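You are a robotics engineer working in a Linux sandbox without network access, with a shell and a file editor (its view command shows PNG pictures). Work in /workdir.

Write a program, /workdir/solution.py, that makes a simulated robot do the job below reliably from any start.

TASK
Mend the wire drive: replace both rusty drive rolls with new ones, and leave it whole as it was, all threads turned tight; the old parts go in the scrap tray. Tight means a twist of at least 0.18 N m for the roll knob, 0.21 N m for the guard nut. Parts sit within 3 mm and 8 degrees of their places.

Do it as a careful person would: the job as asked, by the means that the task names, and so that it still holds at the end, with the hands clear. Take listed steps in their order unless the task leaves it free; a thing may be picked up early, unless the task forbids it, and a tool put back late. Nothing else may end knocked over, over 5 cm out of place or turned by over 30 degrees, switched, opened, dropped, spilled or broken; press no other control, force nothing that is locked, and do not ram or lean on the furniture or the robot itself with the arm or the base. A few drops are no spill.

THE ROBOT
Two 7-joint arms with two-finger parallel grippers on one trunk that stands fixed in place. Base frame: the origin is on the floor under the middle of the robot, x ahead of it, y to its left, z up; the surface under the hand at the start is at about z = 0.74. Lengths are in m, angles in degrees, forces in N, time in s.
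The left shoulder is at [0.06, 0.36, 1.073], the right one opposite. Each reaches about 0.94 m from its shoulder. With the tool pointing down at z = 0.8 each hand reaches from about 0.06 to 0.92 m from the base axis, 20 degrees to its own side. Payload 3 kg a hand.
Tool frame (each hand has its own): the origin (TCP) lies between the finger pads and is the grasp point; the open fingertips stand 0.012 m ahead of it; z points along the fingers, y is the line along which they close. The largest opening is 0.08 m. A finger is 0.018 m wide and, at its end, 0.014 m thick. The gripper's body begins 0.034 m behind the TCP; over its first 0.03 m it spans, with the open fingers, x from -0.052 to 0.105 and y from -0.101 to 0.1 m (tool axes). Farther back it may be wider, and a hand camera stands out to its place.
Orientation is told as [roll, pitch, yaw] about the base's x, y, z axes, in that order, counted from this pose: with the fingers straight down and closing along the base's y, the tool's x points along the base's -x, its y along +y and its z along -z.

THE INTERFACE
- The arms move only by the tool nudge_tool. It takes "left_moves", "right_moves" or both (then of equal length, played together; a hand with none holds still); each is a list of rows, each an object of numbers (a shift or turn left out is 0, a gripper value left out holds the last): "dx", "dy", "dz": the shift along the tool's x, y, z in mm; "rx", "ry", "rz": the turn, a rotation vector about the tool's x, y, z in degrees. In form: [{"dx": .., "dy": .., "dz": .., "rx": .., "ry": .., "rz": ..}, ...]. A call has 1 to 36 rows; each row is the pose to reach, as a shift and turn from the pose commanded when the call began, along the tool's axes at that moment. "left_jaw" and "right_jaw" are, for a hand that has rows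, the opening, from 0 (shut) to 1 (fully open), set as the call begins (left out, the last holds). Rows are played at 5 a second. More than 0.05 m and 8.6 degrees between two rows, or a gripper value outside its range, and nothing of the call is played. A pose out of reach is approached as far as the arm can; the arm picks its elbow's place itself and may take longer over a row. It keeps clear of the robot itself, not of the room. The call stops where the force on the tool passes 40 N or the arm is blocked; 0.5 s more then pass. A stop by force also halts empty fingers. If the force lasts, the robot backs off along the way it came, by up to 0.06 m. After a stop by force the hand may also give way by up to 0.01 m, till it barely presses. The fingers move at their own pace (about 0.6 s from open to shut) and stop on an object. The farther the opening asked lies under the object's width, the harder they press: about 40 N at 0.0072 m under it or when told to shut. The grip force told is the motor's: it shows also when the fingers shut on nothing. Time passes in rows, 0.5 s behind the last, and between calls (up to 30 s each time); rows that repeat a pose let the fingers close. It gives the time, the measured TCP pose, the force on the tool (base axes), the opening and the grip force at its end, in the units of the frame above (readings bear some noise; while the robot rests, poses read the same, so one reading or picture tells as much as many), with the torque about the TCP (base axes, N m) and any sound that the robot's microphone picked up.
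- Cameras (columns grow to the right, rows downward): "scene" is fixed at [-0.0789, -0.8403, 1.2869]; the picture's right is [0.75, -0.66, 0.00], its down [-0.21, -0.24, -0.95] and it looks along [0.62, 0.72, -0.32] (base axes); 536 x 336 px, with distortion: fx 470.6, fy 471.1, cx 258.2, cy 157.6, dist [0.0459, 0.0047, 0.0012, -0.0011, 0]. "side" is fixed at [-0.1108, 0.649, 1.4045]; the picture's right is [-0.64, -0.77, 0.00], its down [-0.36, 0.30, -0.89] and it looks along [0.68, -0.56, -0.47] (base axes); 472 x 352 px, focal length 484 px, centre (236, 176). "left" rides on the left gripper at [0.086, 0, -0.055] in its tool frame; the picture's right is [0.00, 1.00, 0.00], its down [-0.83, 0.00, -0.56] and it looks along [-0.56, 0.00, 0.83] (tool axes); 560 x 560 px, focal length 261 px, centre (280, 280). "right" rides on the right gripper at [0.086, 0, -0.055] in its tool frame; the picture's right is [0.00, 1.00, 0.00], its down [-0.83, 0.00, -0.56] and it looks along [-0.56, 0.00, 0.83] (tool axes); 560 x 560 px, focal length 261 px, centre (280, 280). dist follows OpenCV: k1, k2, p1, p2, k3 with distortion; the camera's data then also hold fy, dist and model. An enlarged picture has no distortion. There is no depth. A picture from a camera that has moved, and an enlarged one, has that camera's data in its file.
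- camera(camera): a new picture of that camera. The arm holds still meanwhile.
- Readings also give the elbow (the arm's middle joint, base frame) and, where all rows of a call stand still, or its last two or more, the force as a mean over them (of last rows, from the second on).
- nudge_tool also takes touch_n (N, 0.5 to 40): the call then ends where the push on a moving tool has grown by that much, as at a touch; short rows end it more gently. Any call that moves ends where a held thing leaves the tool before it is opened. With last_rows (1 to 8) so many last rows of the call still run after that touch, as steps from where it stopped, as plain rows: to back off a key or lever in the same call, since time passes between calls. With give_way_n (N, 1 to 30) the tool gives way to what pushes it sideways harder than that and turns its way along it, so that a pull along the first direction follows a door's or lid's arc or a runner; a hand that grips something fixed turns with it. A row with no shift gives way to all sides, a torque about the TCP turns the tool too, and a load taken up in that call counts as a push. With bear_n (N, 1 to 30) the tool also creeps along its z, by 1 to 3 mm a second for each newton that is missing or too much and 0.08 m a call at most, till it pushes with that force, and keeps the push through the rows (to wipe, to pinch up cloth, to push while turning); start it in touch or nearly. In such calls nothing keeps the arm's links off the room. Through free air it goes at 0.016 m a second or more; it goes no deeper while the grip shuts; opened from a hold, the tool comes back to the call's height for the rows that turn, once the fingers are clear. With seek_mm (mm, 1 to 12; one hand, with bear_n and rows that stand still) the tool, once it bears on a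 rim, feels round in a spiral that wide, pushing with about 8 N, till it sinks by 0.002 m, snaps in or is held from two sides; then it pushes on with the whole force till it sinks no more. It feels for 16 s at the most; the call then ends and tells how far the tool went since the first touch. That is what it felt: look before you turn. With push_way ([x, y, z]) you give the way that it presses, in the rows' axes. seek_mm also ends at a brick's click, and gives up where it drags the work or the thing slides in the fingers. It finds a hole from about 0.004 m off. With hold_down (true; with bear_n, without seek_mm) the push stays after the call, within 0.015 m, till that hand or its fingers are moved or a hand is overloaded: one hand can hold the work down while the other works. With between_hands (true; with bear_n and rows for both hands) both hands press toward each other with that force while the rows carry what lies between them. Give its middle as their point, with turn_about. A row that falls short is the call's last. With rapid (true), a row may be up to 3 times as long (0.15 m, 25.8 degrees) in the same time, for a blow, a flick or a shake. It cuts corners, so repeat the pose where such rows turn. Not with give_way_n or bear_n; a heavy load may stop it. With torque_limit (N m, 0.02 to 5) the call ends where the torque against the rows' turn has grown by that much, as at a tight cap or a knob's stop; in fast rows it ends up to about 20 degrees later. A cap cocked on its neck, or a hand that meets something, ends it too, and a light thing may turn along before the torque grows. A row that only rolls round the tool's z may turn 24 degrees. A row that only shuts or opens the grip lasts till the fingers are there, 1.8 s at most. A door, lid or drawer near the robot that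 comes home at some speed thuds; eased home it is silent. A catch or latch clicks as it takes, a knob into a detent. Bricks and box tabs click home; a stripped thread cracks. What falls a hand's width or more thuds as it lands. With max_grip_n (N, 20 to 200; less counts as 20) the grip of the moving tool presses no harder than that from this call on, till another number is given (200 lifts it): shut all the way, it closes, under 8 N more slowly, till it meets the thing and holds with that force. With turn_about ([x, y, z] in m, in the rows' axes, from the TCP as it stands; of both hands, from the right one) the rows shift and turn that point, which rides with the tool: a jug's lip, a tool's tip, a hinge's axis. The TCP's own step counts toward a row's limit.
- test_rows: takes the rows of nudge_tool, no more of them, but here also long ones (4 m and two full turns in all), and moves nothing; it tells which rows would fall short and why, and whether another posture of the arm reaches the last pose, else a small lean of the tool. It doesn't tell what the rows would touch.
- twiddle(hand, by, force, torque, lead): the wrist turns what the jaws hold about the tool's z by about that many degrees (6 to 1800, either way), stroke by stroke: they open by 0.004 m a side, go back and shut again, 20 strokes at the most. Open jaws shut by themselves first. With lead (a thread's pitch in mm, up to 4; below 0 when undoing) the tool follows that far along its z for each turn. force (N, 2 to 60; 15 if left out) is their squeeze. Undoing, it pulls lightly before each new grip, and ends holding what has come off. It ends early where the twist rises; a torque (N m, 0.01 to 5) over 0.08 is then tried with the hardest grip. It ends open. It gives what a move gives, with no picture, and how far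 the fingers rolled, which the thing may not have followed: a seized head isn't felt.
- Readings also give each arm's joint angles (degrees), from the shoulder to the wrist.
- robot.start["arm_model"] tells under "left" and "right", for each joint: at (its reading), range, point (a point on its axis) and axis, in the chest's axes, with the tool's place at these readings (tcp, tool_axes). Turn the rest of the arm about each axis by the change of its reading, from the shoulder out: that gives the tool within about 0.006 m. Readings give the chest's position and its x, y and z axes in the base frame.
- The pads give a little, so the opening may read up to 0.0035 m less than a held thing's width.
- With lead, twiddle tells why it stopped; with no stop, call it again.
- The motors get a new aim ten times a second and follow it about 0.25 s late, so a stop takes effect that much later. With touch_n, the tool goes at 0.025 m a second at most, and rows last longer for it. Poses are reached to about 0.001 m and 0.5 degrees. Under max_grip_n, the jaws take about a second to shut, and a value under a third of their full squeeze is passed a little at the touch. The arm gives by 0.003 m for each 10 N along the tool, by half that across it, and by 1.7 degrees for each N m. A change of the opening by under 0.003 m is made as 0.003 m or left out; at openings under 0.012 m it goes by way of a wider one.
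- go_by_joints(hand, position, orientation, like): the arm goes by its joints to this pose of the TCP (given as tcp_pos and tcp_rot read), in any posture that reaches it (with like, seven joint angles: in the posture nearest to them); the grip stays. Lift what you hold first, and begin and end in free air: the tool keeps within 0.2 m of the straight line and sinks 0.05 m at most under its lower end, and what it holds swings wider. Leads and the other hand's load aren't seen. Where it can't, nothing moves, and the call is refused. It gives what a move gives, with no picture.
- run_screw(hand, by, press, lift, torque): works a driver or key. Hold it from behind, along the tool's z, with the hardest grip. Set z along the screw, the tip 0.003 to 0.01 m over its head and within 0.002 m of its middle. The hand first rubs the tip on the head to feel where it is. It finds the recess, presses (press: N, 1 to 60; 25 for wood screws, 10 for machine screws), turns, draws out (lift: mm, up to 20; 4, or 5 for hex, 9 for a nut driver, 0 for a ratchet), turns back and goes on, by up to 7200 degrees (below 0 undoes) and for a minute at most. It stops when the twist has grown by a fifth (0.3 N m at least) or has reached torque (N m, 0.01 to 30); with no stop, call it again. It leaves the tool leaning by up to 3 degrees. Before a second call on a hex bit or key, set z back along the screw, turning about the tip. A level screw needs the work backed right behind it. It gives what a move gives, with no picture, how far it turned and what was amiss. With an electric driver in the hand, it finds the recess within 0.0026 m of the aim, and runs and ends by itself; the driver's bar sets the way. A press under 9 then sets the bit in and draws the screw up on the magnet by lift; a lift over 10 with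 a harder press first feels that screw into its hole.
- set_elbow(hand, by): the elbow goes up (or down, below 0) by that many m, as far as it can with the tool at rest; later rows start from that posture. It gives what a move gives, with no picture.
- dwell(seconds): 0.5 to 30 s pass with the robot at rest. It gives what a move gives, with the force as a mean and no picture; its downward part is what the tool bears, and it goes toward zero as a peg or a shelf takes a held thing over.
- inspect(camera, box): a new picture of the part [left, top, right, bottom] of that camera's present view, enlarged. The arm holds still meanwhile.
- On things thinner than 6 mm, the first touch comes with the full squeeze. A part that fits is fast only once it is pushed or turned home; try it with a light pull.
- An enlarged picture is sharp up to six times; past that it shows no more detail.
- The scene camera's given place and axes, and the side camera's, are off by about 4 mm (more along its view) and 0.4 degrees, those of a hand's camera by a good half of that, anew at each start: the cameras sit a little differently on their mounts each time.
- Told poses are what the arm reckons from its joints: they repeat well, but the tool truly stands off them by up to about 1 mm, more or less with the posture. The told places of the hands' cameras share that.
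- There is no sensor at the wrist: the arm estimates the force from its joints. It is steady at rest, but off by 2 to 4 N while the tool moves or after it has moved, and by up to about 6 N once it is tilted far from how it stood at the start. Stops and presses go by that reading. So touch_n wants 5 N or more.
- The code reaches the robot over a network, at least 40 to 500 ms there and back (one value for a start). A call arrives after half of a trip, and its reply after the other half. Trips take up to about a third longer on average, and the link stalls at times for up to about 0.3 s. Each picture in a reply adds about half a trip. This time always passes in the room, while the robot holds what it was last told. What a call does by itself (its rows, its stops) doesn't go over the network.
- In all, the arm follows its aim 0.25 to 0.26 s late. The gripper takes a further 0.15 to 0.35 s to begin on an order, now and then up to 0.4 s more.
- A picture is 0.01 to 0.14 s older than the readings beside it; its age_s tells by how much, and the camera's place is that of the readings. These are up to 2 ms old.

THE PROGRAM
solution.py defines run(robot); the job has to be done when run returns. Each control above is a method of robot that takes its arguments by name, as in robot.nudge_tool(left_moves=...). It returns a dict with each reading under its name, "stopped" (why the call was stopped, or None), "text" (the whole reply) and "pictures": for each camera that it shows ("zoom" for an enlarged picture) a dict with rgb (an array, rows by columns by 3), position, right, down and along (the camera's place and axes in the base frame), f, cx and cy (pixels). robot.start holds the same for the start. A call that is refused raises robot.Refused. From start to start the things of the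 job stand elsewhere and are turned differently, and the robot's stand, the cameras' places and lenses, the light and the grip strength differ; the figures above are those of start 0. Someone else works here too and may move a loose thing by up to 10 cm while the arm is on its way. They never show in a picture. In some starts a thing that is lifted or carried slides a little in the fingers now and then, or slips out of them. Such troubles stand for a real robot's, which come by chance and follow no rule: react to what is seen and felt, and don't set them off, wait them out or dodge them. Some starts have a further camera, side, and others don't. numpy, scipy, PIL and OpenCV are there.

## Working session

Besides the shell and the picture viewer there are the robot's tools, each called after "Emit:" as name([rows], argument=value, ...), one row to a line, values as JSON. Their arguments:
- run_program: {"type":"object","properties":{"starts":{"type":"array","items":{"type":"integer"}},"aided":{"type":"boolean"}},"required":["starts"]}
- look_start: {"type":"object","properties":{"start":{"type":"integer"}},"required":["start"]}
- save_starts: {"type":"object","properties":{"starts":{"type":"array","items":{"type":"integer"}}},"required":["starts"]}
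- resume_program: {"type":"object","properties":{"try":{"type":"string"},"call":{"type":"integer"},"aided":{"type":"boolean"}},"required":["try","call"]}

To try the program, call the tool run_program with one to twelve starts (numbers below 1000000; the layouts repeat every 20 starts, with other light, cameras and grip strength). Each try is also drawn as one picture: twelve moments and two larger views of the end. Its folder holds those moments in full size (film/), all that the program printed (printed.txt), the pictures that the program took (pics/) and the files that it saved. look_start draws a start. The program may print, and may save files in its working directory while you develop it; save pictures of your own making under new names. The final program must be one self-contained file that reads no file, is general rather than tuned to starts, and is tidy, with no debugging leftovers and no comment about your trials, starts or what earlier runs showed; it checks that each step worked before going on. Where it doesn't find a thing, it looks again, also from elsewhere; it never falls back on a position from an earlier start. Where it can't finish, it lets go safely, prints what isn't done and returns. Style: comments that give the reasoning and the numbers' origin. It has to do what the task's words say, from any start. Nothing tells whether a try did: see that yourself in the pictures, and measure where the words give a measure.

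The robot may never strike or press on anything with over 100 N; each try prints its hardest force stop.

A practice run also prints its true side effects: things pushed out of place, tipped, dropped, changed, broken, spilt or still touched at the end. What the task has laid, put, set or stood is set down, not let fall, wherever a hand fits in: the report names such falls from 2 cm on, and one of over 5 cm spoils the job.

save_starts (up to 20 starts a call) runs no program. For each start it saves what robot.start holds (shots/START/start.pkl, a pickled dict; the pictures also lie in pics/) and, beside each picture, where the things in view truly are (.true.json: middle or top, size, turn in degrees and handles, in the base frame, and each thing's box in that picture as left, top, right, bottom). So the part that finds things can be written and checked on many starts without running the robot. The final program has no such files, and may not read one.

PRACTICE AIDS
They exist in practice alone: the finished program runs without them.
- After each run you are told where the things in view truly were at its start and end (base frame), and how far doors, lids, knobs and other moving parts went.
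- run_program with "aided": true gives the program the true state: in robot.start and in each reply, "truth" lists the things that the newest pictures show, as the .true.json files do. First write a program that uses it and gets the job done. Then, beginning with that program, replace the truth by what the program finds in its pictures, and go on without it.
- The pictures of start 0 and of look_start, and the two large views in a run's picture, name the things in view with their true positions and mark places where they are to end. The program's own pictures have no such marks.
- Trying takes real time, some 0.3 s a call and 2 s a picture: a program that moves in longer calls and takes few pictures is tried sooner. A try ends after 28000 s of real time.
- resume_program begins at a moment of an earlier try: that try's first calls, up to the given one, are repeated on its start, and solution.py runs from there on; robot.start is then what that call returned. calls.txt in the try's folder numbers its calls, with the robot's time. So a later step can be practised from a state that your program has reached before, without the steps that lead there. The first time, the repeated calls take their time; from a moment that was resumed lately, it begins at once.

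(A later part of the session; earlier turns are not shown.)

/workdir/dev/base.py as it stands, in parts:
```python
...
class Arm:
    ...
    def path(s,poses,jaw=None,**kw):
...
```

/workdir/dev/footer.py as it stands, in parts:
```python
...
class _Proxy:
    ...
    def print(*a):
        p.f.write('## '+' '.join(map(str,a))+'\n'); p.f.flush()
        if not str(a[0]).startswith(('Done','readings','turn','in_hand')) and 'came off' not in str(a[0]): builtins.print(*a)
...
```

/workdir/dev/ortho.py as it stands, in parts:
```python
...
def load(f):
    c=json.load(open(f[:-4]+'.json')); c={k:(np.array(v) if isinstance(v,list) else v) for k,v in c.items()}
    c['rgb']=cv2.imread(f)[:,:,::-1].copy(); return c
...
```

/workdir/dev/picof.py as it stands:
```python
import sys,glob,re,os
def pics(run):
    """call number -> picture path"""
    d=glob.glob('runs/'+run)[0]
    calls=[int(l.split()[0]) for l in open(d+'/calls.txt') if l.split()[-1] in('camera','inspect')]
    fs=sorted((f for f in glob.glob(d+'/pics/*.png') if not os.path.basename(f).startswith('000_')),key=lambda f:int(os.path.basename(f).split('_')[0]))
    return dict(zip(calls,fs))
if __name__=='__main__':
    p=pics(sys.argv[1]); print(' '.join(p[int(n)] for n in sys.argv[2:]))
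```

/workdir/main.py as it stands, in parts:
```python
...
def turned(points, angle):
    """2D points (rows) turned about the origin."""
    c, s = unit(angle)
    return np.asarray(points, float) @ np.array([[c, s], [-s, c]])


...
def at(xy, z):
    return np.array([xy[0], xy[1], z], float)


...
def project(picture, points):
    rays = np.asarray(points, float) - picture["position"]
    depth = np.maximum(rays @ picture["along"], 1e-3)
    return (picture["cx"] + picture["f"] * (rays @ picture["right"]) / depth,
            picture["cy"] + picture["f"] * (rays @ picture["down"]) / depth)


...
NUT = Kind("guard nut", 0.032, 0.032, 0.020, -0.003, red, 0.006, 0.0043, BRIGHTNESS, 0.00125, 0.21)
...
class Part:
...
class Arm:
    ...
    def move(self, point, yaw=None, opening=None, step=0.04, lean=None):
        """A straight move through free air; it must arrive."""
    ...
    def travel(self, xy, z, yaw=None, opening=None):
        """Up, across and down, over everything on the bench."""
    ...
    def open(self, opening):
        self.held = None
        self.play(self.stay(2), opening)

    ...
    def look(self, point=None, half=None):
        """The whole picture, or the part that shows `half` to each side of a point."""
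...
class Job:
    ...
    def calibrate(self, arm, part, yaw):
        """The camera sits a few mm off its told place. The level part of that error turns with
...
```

View /workdir/v/m.png

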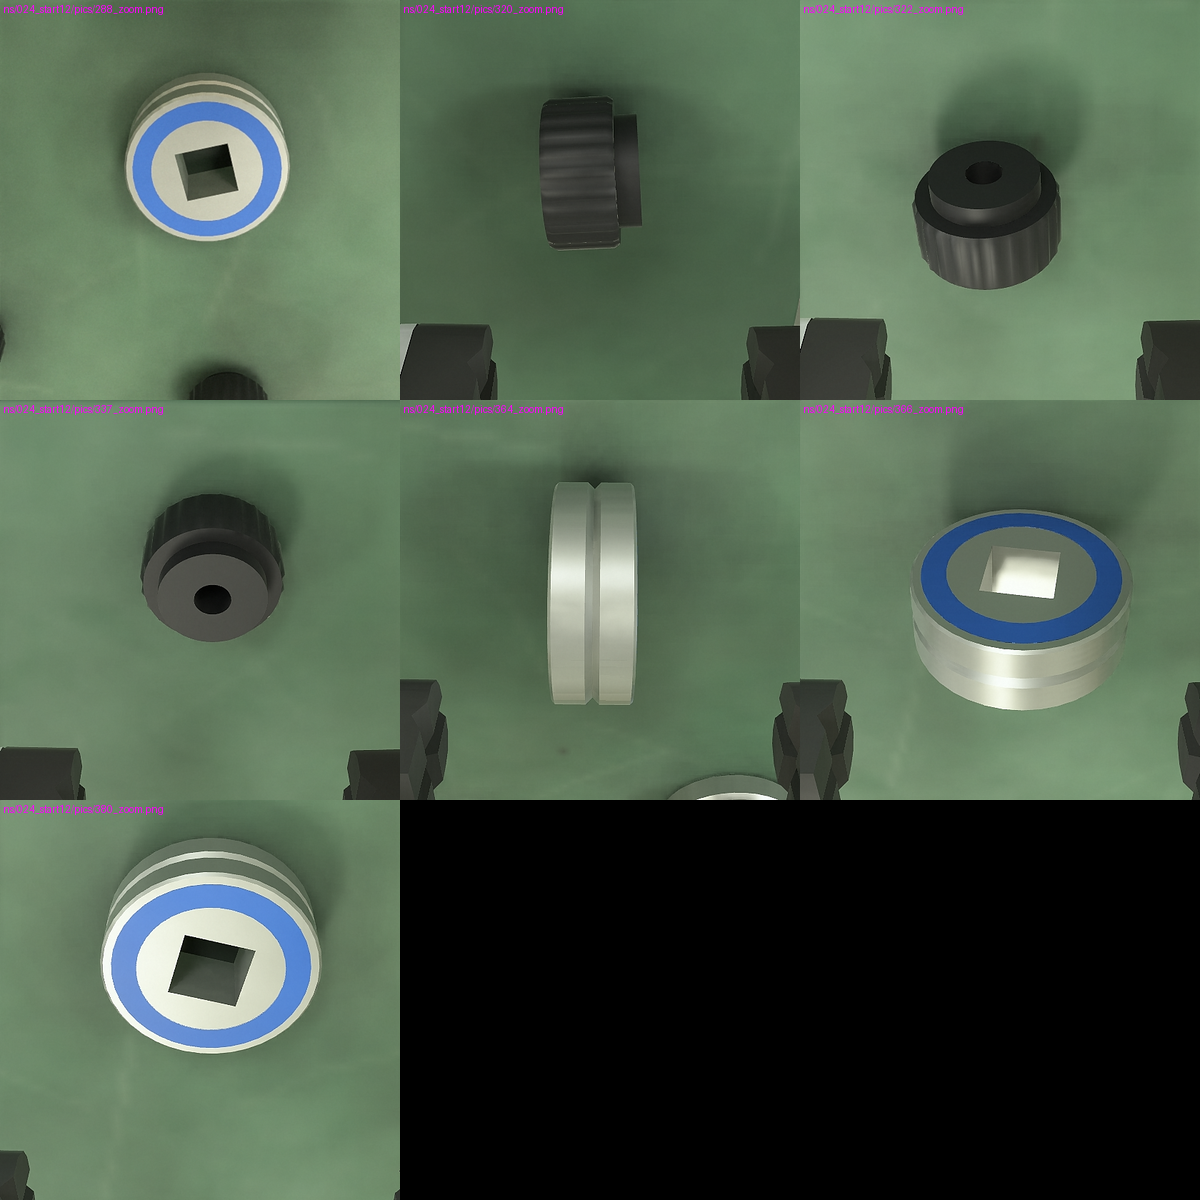

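```bash
cd /workdir && cat dev/ortho.py | head -30; cat > dev/x_drive.py <<'EOF'

def run(robot):
    import pickle
    arm=Arm(robot,'left'); other=Arm(robot,'right')
    other.move(at(other.aim,.95)); other.move(np.array([.45,-.45,1.07]),0)
    job=Job(robot); job.arms=[arm,other]; job.active=arm
    arm.move(np.array([.55,.1,1.0]),0,0.08)
    t=[t for t in arm.reply['truth'] if t['name']=='guard nut'][0]
    job.calibrate(arm,Part(NUT,np.array(t['centre'][:2])),-90)
    pics=[]
    for xy,yaw,z in (((.766,-.005),0,.93),((.72,-.005),-180,.93),((.766,-.005),-90,.93),((.766,.05),0,.9),((.73,0.0),0,.87),((.766,.1),-90,.88),((.57,-.1),-90,.84),((.57,-.1),0,.83)):
        arm.travel(np.array(xy),z,yaw,0.08); pics.append(arm.look(arm.position+(0,0,-.12),0.12))
    pickle.dump(pics,open('pics.pkl','wb'))
    r=robot.test_rows(left_moves=[{'dx':0,'dz':-50},{'dz':-50,'dx':-400,'ry':40},{'dz':-50,'rz':170}])
    print({k:v for k,v in r.items() if k!='pictures'})
    r=robot.test_rows(left_moves=[{'dx':0,'dz':-50},{'dz':-50,'dx':-40,'ry':40}])
    print({k:v for k,v in r.items() if k!='pictures'})
    print(robot.start.get('arm_model'))
EOF
cat main.py dev/x_drive.py dev/footer.py > solution.py
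```

```text
import sys,json,numpy as np,cv2
def load(f):
    c=json.load(open(f[:-4]+'.json')); c={k:(np.array(v) if isinstance(v,list) else v) for k,v in c.items()}
    c['rgb']=cv2.imread(f)[:,:,::-1].copy(); return c
def proj(c,P):
    d=np.asarray(P,float)-c['position']; z=d@c['along']
    return np.stack([c['cx']+c['f']*(d@c['right'])/z,c['cy']+c['f']*(d@c['down'])/z],-1)
def ortho(c,x0,y0,z,hx,hy,res):
    xs=np.arange(hx,-hx-1e-9,-res); ys=np.arange(hy,-hy-1e-9,-res)
    X,Y=np.meshgrid(x0+xs,y0+ys,indexing='ij')
    uv=proj(c,np.stack([X,Y,np.full_like(X,z)],-1)).astype(np.float32)-0.5
    im=cv2.remap(c['rgb'],uv[...,0],uv[...,1],cv2.INTER_LINEAR)
    return im,xs,ys
def grid(im,xs,ys):
    im=im.copy()
    for i,x in enumerate(xs):
        if abs(x*100-round(x*100))<1e-4: im[i,::4]=(255,0,255); cv2.putText(im,'%d'%round(x*1000),(0,i),0,0.35,(255,255,0))
    for i,x in enumerate(ys):
        if abs(x*100-round(x*100))<1e-4: im[::4,i]=(255,0,255); cv2.putText(im,'%d'%round(x*1000),(i,10),0,0.3,(255,255,0))
    return im
```

Emit:
resume_program(try="018_start12", call=242, aided=true)

```text
start 12: the program ran to its end; ended at 590 s after 48 calls; force stops 0; side effects: none; picture: runs/025_start12/film.png
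truly, at the start (base frame, m): new drive roll middle [0.586, -0.019, 0.747], turned -77.0 degrees; new drive roll middle [0.565, 0.148, 0.747], turned -77.0 degrees; roll guard middle [0.766, -0.005, 0.812], turned -90.0 degrees; guard nut middle [0.766, -0.005, 0.844], turned -90.0 degrees; rusty drive roll middle [0.766, 0.034, 0.803], turned -90.0 degrees; rusty drive roll middle [0.766, -0.044, 0.803], turned -90.0 degrees; scrap tray top [0.746, -0.23, 0.744], turned -90.0 degrees; star knob middle [0.696, -0.363, 0.753], turned -90.0 degrees; stop pin middle [0.688, -0.436, 0.775], turned -90.0 degrees; scrap tray middle [0.746, -0.23, 0.755], turned -90.0 degrees; stop pin middle [0.688, -0.494, 0.775], turned -90.0 degrees; stop pin middle [0.75, -0.436, 0.775], turned -90.0 degrees; star knob middle [0.786, -0.363, 0.753], turned -90.0 degrees
truly, at the end (base frame, m): new drive roll middle [0.586, -0.019, 0.747], turned -77.0 degrees; new drive roll middle [0.565, 0.148, 0.747], turned -77.0 degrees; roll guard middle [0.57, -0.16, 0.762], turned -90.0 degrees; roll knob middle [0.66, 0.039, 0.748], turned 56.0 degrees; roll knob middle [0.579, 0.069, 0.748], turned -32.0 degrees; guard nut middle [0.661, -0.08, 0.75], turned -2.0 degrees; rusty drive roll middle [0.721, -0.23, 0.751], turned -151.0 degrees; rusty drive roll middle [0.772, -0.229, 0.751], turned -151.0 degrees; scrap tray top [0.746, -0.23, 0.744], turned -90.0 degrees; scrap tray middle [0.746, -0.23, 0.755], turned -90.0 degrees; star knob middle [0.696, -0.363, 0.753], turned -90.0 degrees; star knob middle [0.786, -0.363, 0.753], turned -90.0 degrees; stop pin middle [0.688, -0.436, 0.775], turned -90.0 degrees; stop pin middle [0.688, -0.494, 0.775], turned -90.0 degrees; stop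 pin middle [0.75, -0.436, 0.775], turned -90.0 degrees; stop pin middle [0.812, -0.436, 0.775], turned -90.0 degrees
 the base axes)', 'left hand would fall short': 'row 2 (row 2: the arm is stretched; short by 0.009 m and 8.0 degrees; no clear posture reaches the last pose from here; it does with the tool turned by [0.0, -30.0, 0.0] degrees about the base axes)', 'truth': [{'name': 'new drive roll', 'centre': [0.586, -0.019, 0.747], 'size': [0.04, 0.04, 0.014], 'yaw': -77.0, 'tilt': 0, 'foot_top_z': [0.74, 0.754]}, {'name': 'new drive roll', 'centre': [0.565, 0.148, 0.747], 'size': [0.04, 0.04, 0.014], 'yaw': -77.0, 'tilt': 0, 'foot_top_z': [0.74, 0.754]}, {'name': 'roll guard', 'centre': [0.57, -0.16, 0.762], 'size': [0.156, 0.055, 0.044], 'yaw': -90.0, 'tilt': 0, 'foot_top_z': [0.74, 0.784]}, {'name': 'roll knob', 'centre': [0.66, 0.039, 0.748], 'size': [0.027, 0.027, 0.016], 'yaw': 56.0, 'tilt': 0, 'foot_top_z': [0.74, 0.756]}, {'name': 'roll knob', 'centre': [0.579, 0.069, 0.748], 'size': [0.027, 0.027, 0.016], 'yaw': -32.0, 'tilt': 0, 'foot_top_z': [0.74, 0.756]}, {'name': 'guard nut', 'centre': [0.661, -0.08, 0.75], 'size': [0.033, 0.033, 0.02], 'yaw': -2.0, 'tilt': 0, 'foot_top_z': [0.74, 0.76]}, {'name': 'rusty drive roll', 'centre': [0.721, -0.23, 0.751], 'size': [0.04, 0.04, 0.014], 'yaw': -151.0, 'tilt': 0, 'foot_top_z': [0.744, 0.758]}, {'name': 'rusty drive roll', 'centre': [0.772, -0.229, 0.751], 'size': [0.04, 0.04, 0.014], 'yaw': -151.0, 'tilt': 0, 'foot_top_z': [0.744, 0.758]}, {'name': 'scrap tray', 'top': [0.746, -0.23, 0.744], 'size': [0.106, 0.126], 'yaw': -90.0}, {'name': 'scrap tray', 'centre': [0.746, -0.23, 0.755], 'size': [0.115, 0.135, 0.03], 'yaw': -90.0, 'tilt': 0, 'foot_top_z': [0.74, 0.77]}, {'name': 'star knob', 'centre': [0.696, -0.363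, 0.753], 'size': [0.041, 0.041, 0.027], 'yaw': -90.0, 'tilt': 0, 'foot_top_z': [0.74, 0.767]}, {'name': 'star knob', 'centre': [0.786, -0.363, 0.753], 'size': [0.041, 0.041, 0.027], 'yaw': -90.0, 'tilt': 0, 'foot_top_z': [0.74, 0.767]}, {'name': 'stop pin', 'centre': [0.688, -0.436, 0.775], 'size': [0.025, 0.025, 0.058], 'yaw': -90.0, 'tilt': 0, 'foot_top_z': [0.746, 0.804]}, {'name': 'stop pin', 'centre': [0.688, -0.494, 0.775], 'size': [0.025, 0.025, 0.058], 'yaw': -90.0, 'tilt': 0, 'foot_top_z': [0.746, 0.804]}, {'name': 'stop pin', 'centre': [0.75, -0.436, 0.775], 'size': [0.025, 0.025, 0.058], 'yaw': -90.0, 'tilt': 0, 'foot_top_z': [0.746, 0.804]}, {'name': 'stop pin', 'centre': [0.75, -0.494, 0.775], 'size': [0.025, 0.025, 0.058], 'yaw': -90.0, 'tilt': 0, 'foot_top_z': [0.746, 0.804]}]}
None
real 37
```

```bash
cd /workdir && grep -E "^\{" runs/025_start12/printed.txt | sed "s/'truth'.*//" | cut -c1-900; python3 - <<'EOF'
import pickle,numpy as np,cv2,sys
sys.path.insert(0,'.'); import main as M
pics=pickle.load(open('runs/025_start12/pics.pkl','rb'))
post=np.array([.766,-.005])
def box(im,p,b,z0,z1,c):
    x0,x1,y0,y1=b
    cs=post+M.turned([(x0,y0),(x1,y0),(x1,y1),(x0,y1)],90)
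    for z in (z1,):
        u,v=M.project(p,np.column_stack([cs,np.full(4,z)])); cv2.polylines(im,[np.int32(np.column_stack([u,v])*16*K)],True,c,1,cv2.LINE_AA,4)
K=1.1
D=M.DECK
boxes=[(M.HOUSING,D),((0.015, 0.065, -0.150, -0.080), D),((-.007,.007,-.007,.007),M.POST_TOP)]
for s in(1,-1):
    boxes+=[((s*.039-.007,s*.039+.007,-.007,.007),D+.028),((s*.086,s*.128,-.030,-.014),D+.022),((s*.039-.016,s*.039+.016,-.084,-.052),D+.022)]
ims=[]
for p in pics[:6]:
    im=cv2.resize(p['rgb'],None,fx=K,fy=K,interpolation=cv2.INTER_CUBIC)
    for b,z in boxes: box(im,p,b,D,z,(255,0,255))
    ims.append(cv2.resize(im,(616,616)))
cv2.imwrite('v/m.png',np.vstack([np.hstack(ims[:3]),np.hstack(ims[3:6])])[...,::-1])
EOF
```

```text
{'stopped': None, 'text': 'left hand would fall short: row 2, 3 (row 2: the arm is stretched; short by 0.288 m and 29.0 degrees; another posture of the arm reaches the last pose)', 'left hand would fall short': 'row 2, 3 (row 2: the arm is stretched; short by 0.288 m and 29.0 degrees; another posture of the arm reaches the last pose)', 
{'stopped': None, 'text': 'left hand would fall short: row 2 (row 2: the arm is stretched; short by 0.009 m and 8.0 degrees; no clear posture reaches the last pose from here; it does with the tool turned by [0.0, -30.0, 0.0] degrees about the base axes)', 'left hand would fall short': 'row 2 (row 2: the arm is stretched; short by 0.009 m and 8.0 degrees; no clear posture reaches the last pose from here; it does with the tool turned by [0.0, -30.0, 0.0] degrees about the base axes)', 
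```

View /workdir/v/m.png

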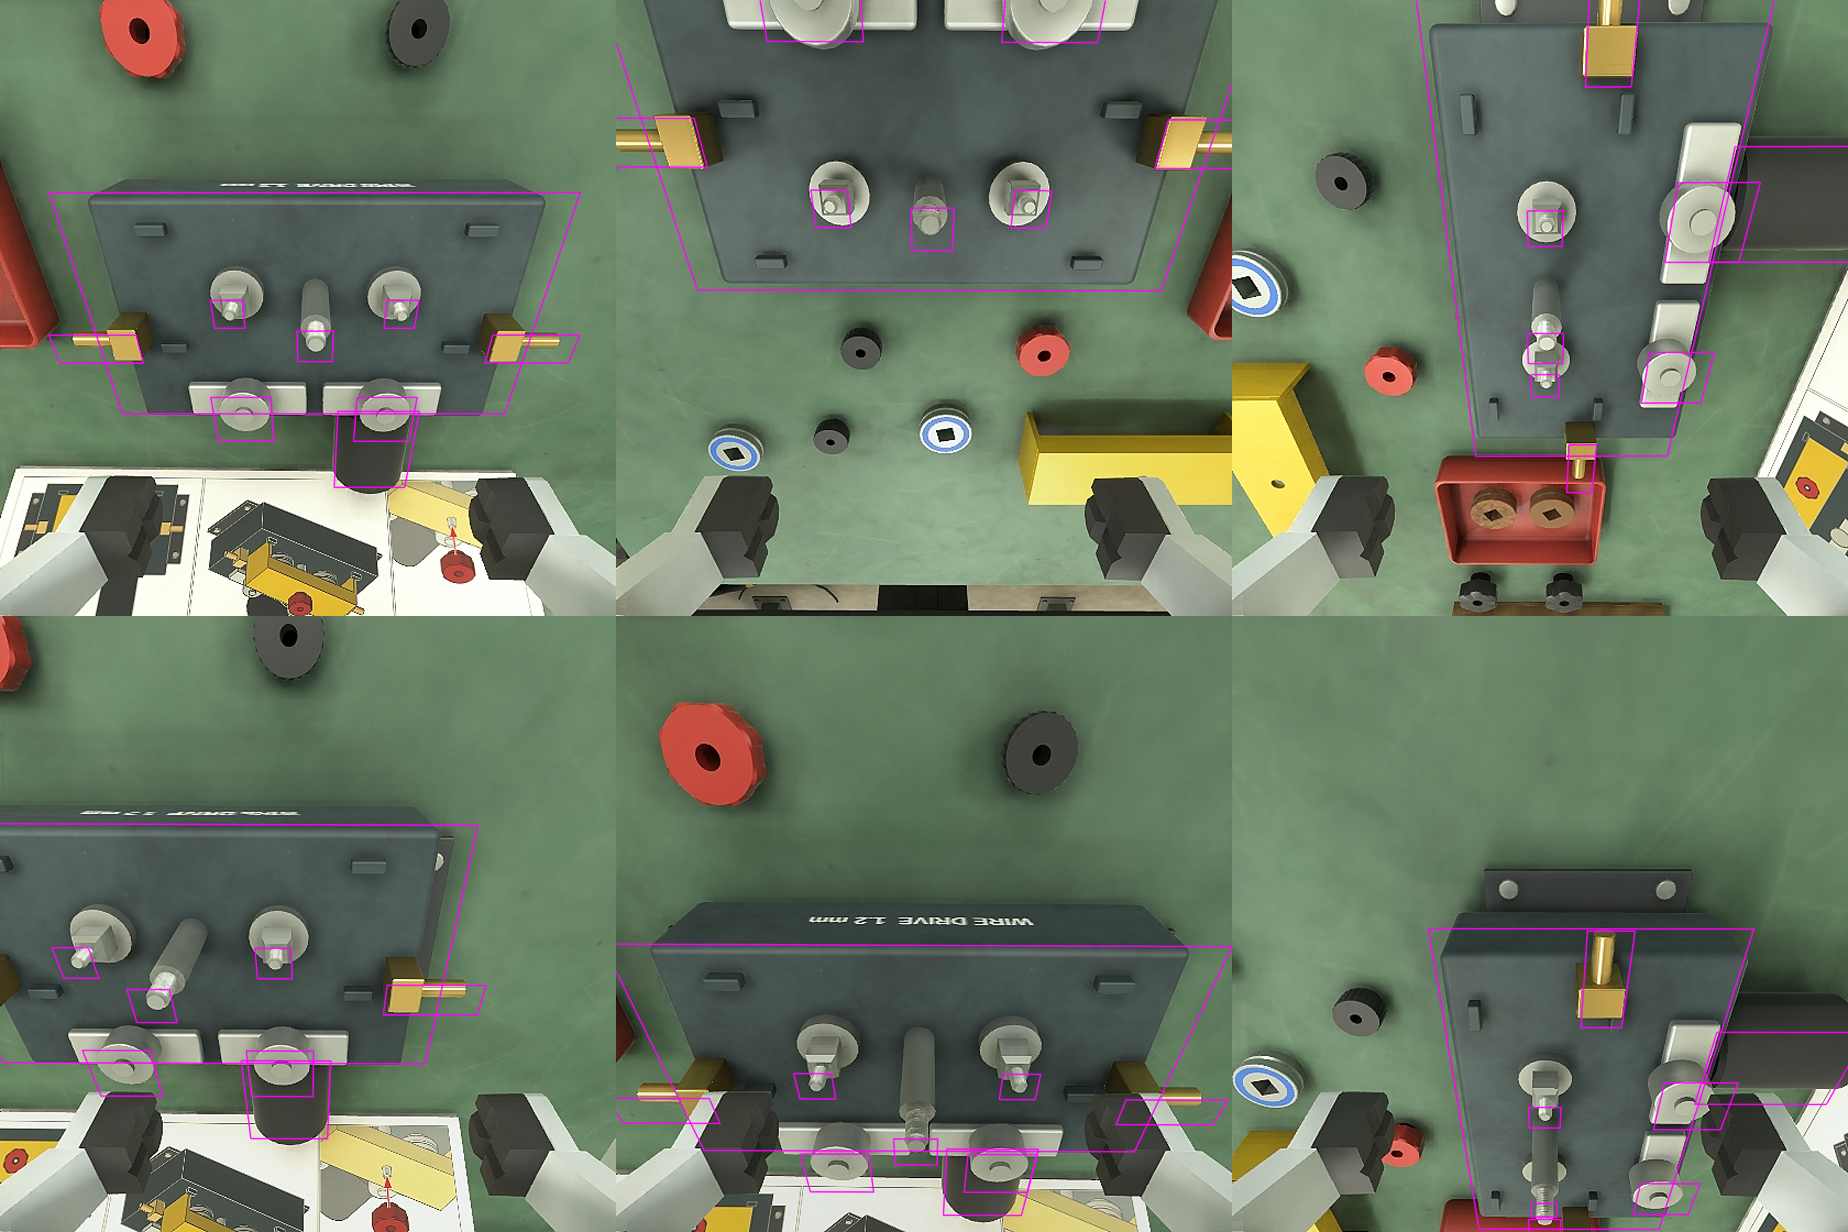

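```bash
cd /workdir && python3 - <<'EOF'
import pickle,numpy as np
s=pickle.load(open('shots/0/start.pkl','rb'))
m=s['arm_model']['left']
for k,v in m.items():
    if isinstance(v,list) and isinstance(v[0],dict):
        for j in v: print(j)
    else: print(k,v)
EOF
ls dev; cat dev/t3.py | head -40
```

```text
at [15.61, -7.91, 4.9, 131.28, 0.87, 56.73, 20.0]
range [[-164.0, 164.0], [-99.0, 99.0], [-164.0, 164.0], [6.0, 174.0], [-164.0, 164.0], [-33.0, 179.0], [-209.0, 119.0]]
point [[0.06, 0.36, 0.0], [0.06, 0.36, 0.0], [0.0181, 0.3717, 0.313], [0.0946, 0.343, 0.3243], [0.4381, 0.2166, 0.1818], [0.4381, 0.2166, 0.1818], [0.5206, 0.1865, 0.0746]]
axis [[0.0, 0.0, -1.0], [0.2691, 0.9631, 0.0], [0.1325, -0.037, -0.9905], [0.3496, 0.9368, 0.0118], [-0.7844, 0.2858, 0.5505], [0.3417, 0.9398, -0.001], [0.0024, 0.0002, 1.0]]
slides [False, False, False, False, False, False, False]
tcp [0.5203, 0.1865, -0.0254]
tool_axes [[-1.0, -0.0003, 0.0024], [-0.0003, 1.0, -0.0002], [-0.0024, -0.0002, -1.0]]
base.py
cols.py
footer.py
lg.sh
main_v1.py
mont.py
ortho.py
picof.py
summ.py
t1.py
t2.py
t3.py
t_fine.py
t_survey.py
x_drive.py
x_fall.py
x_flip.py
x_twist.py
import sys,re; sys.path.insert(0,'.'); sys.path.insert(0,'dev')
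from main import *
from ortho import load
from picof import pics
for run in sys.argv[1:]:
    P=pics(run); L=open('runs/%s/log.txt'%run).read().split('\n'); sh={}; kind=None; out=[]; out2=[]
    for i,l in enumerate(L):
        m=re.match(r'## calib (\w+) True \[(.*?)\]',l)
        if m: sh[m[1][0].upper()]=np.array(m[2].split(),float)
        m=re.match(r'## measure (.*) (True|False) \[(.*)\]',l)
        if m:
            kind={k.name:k for k in (NUT,KNOB,GUARD,NEW_ROLL,OLD_ROLL)}[m[1]]
            if kind is GUARD: 
                c=load(P[int(L[i-1].split()[0])]); xy=np.array(m[3].split(),float)/1000
                r=fit_circle(c,xy,.784,kind.mark,kind.shade,.018); out2.append(None if r is None else np.round((r-xy)*1000,1).tolist())
        if 'in_hand/look' in l:
            n,h=l.split()[:2]; c=load(P[int(n)]); s0=load('runs/%s/pics/000_%s.png'%(run,{'L':'left','R':'right'}[h]))
            D=tool_axes((0,0,0)); a=np.radians(34.0)
            c.update(position=D@[.086,0,-.055]+sh[h],right=D@[0,1,0],down=D@[-np.cos(a),0,-np.sin(a)],along=D@[-np.sin(a),0,np.cos(a)])
            r=fit_circle(c,np.zeros(2),-kind.grip,kind.mark,kind.shade,.009)
            out.append('%s%s %s'%(h,kind.name[-4:],None if r is None else '%.1f,%.1f'%tuple(r*1000))+(' sq%.1f'%square_direction(c,r,-kind.grip) if kind is NEW_ROLL else ''))
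    print(run,' | '.join(out),out2)
```

```bash
cd /workdir && cat runs/01[78]*/log.txt | grep STOP | sed -E 's/^[0-9]+ [0-9]+s . ([^ ]*).*STOP\[(.*)/\1 \2/; s/[0-9]+/N/g; s/<.*//' | cut -c1-150 | awk '{n=split($1,a,"/"); $1=a[n]; print}' | sed -E 's/\((left|right) hand\)//' | sort | uniq -c | sort -rn | head; python3 - <<'EOF'
import pickle,numpy as np,cv2,sys
sys.path.insert(0,'.'); import main as M
pics=pickle.load(open('runs/025_start12/pics.pkl','rb'))
ims=[]
for p in (pics[7],pics[1]):
    im=cv2.resize(p['rgb'],None,fx=2,fy=2,interpolation=cv2.INTER_CUBIC)
    for z in (.784,.774,.769,.764,.74):
      for x in (.570-.0275,.570+.0275):
        u,v=M.project(p,np.array([[x,-.16-.078,z],[x,-.16+.078,z]])); cv2.polylines(im,[np.int32(np.column_stack([u,v])*32)],False,(255,0,255),1,cv2.LINE_AA,4)
    ims.append(im)
cv2.imwrite('v/m.png',np.hstack([ims[0][300:1000,:700],ims[1][420:1120,620:]])[...,::-1])
EOF
```

```text
    130 lower stopped in row N : touch]
     17 thread_on stopped in row N : the torque grew by the amount asked; cp is now the measured one]
      9 lower stopped in row N : touch] ['stops so far: N, the hardest at N N']
      4 move stopped in row N : the held thing left the tool; cp is now the measured one]
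      4 move stopped in row N : the force on the tool passed its limit at N N (the readings are from after the stop); cp is now t
      3 slide_on stopped in row N : it sank and bears again, or is held from two sides; cp is now the measured one] ['the right tool
      2 thread_on stopped in row N : the torque grew by the amount asked; cp is now the measured one] ['stops so far: N, the hardest a
      2 slide_on stopped in row N : it sank and bears again, or is held from two sides; cp is now the measured one] ['the left tool w
      1 lower stopped in row N : the force on the tool passed its limit at N N (the readings are from after the stop); cp is now
```

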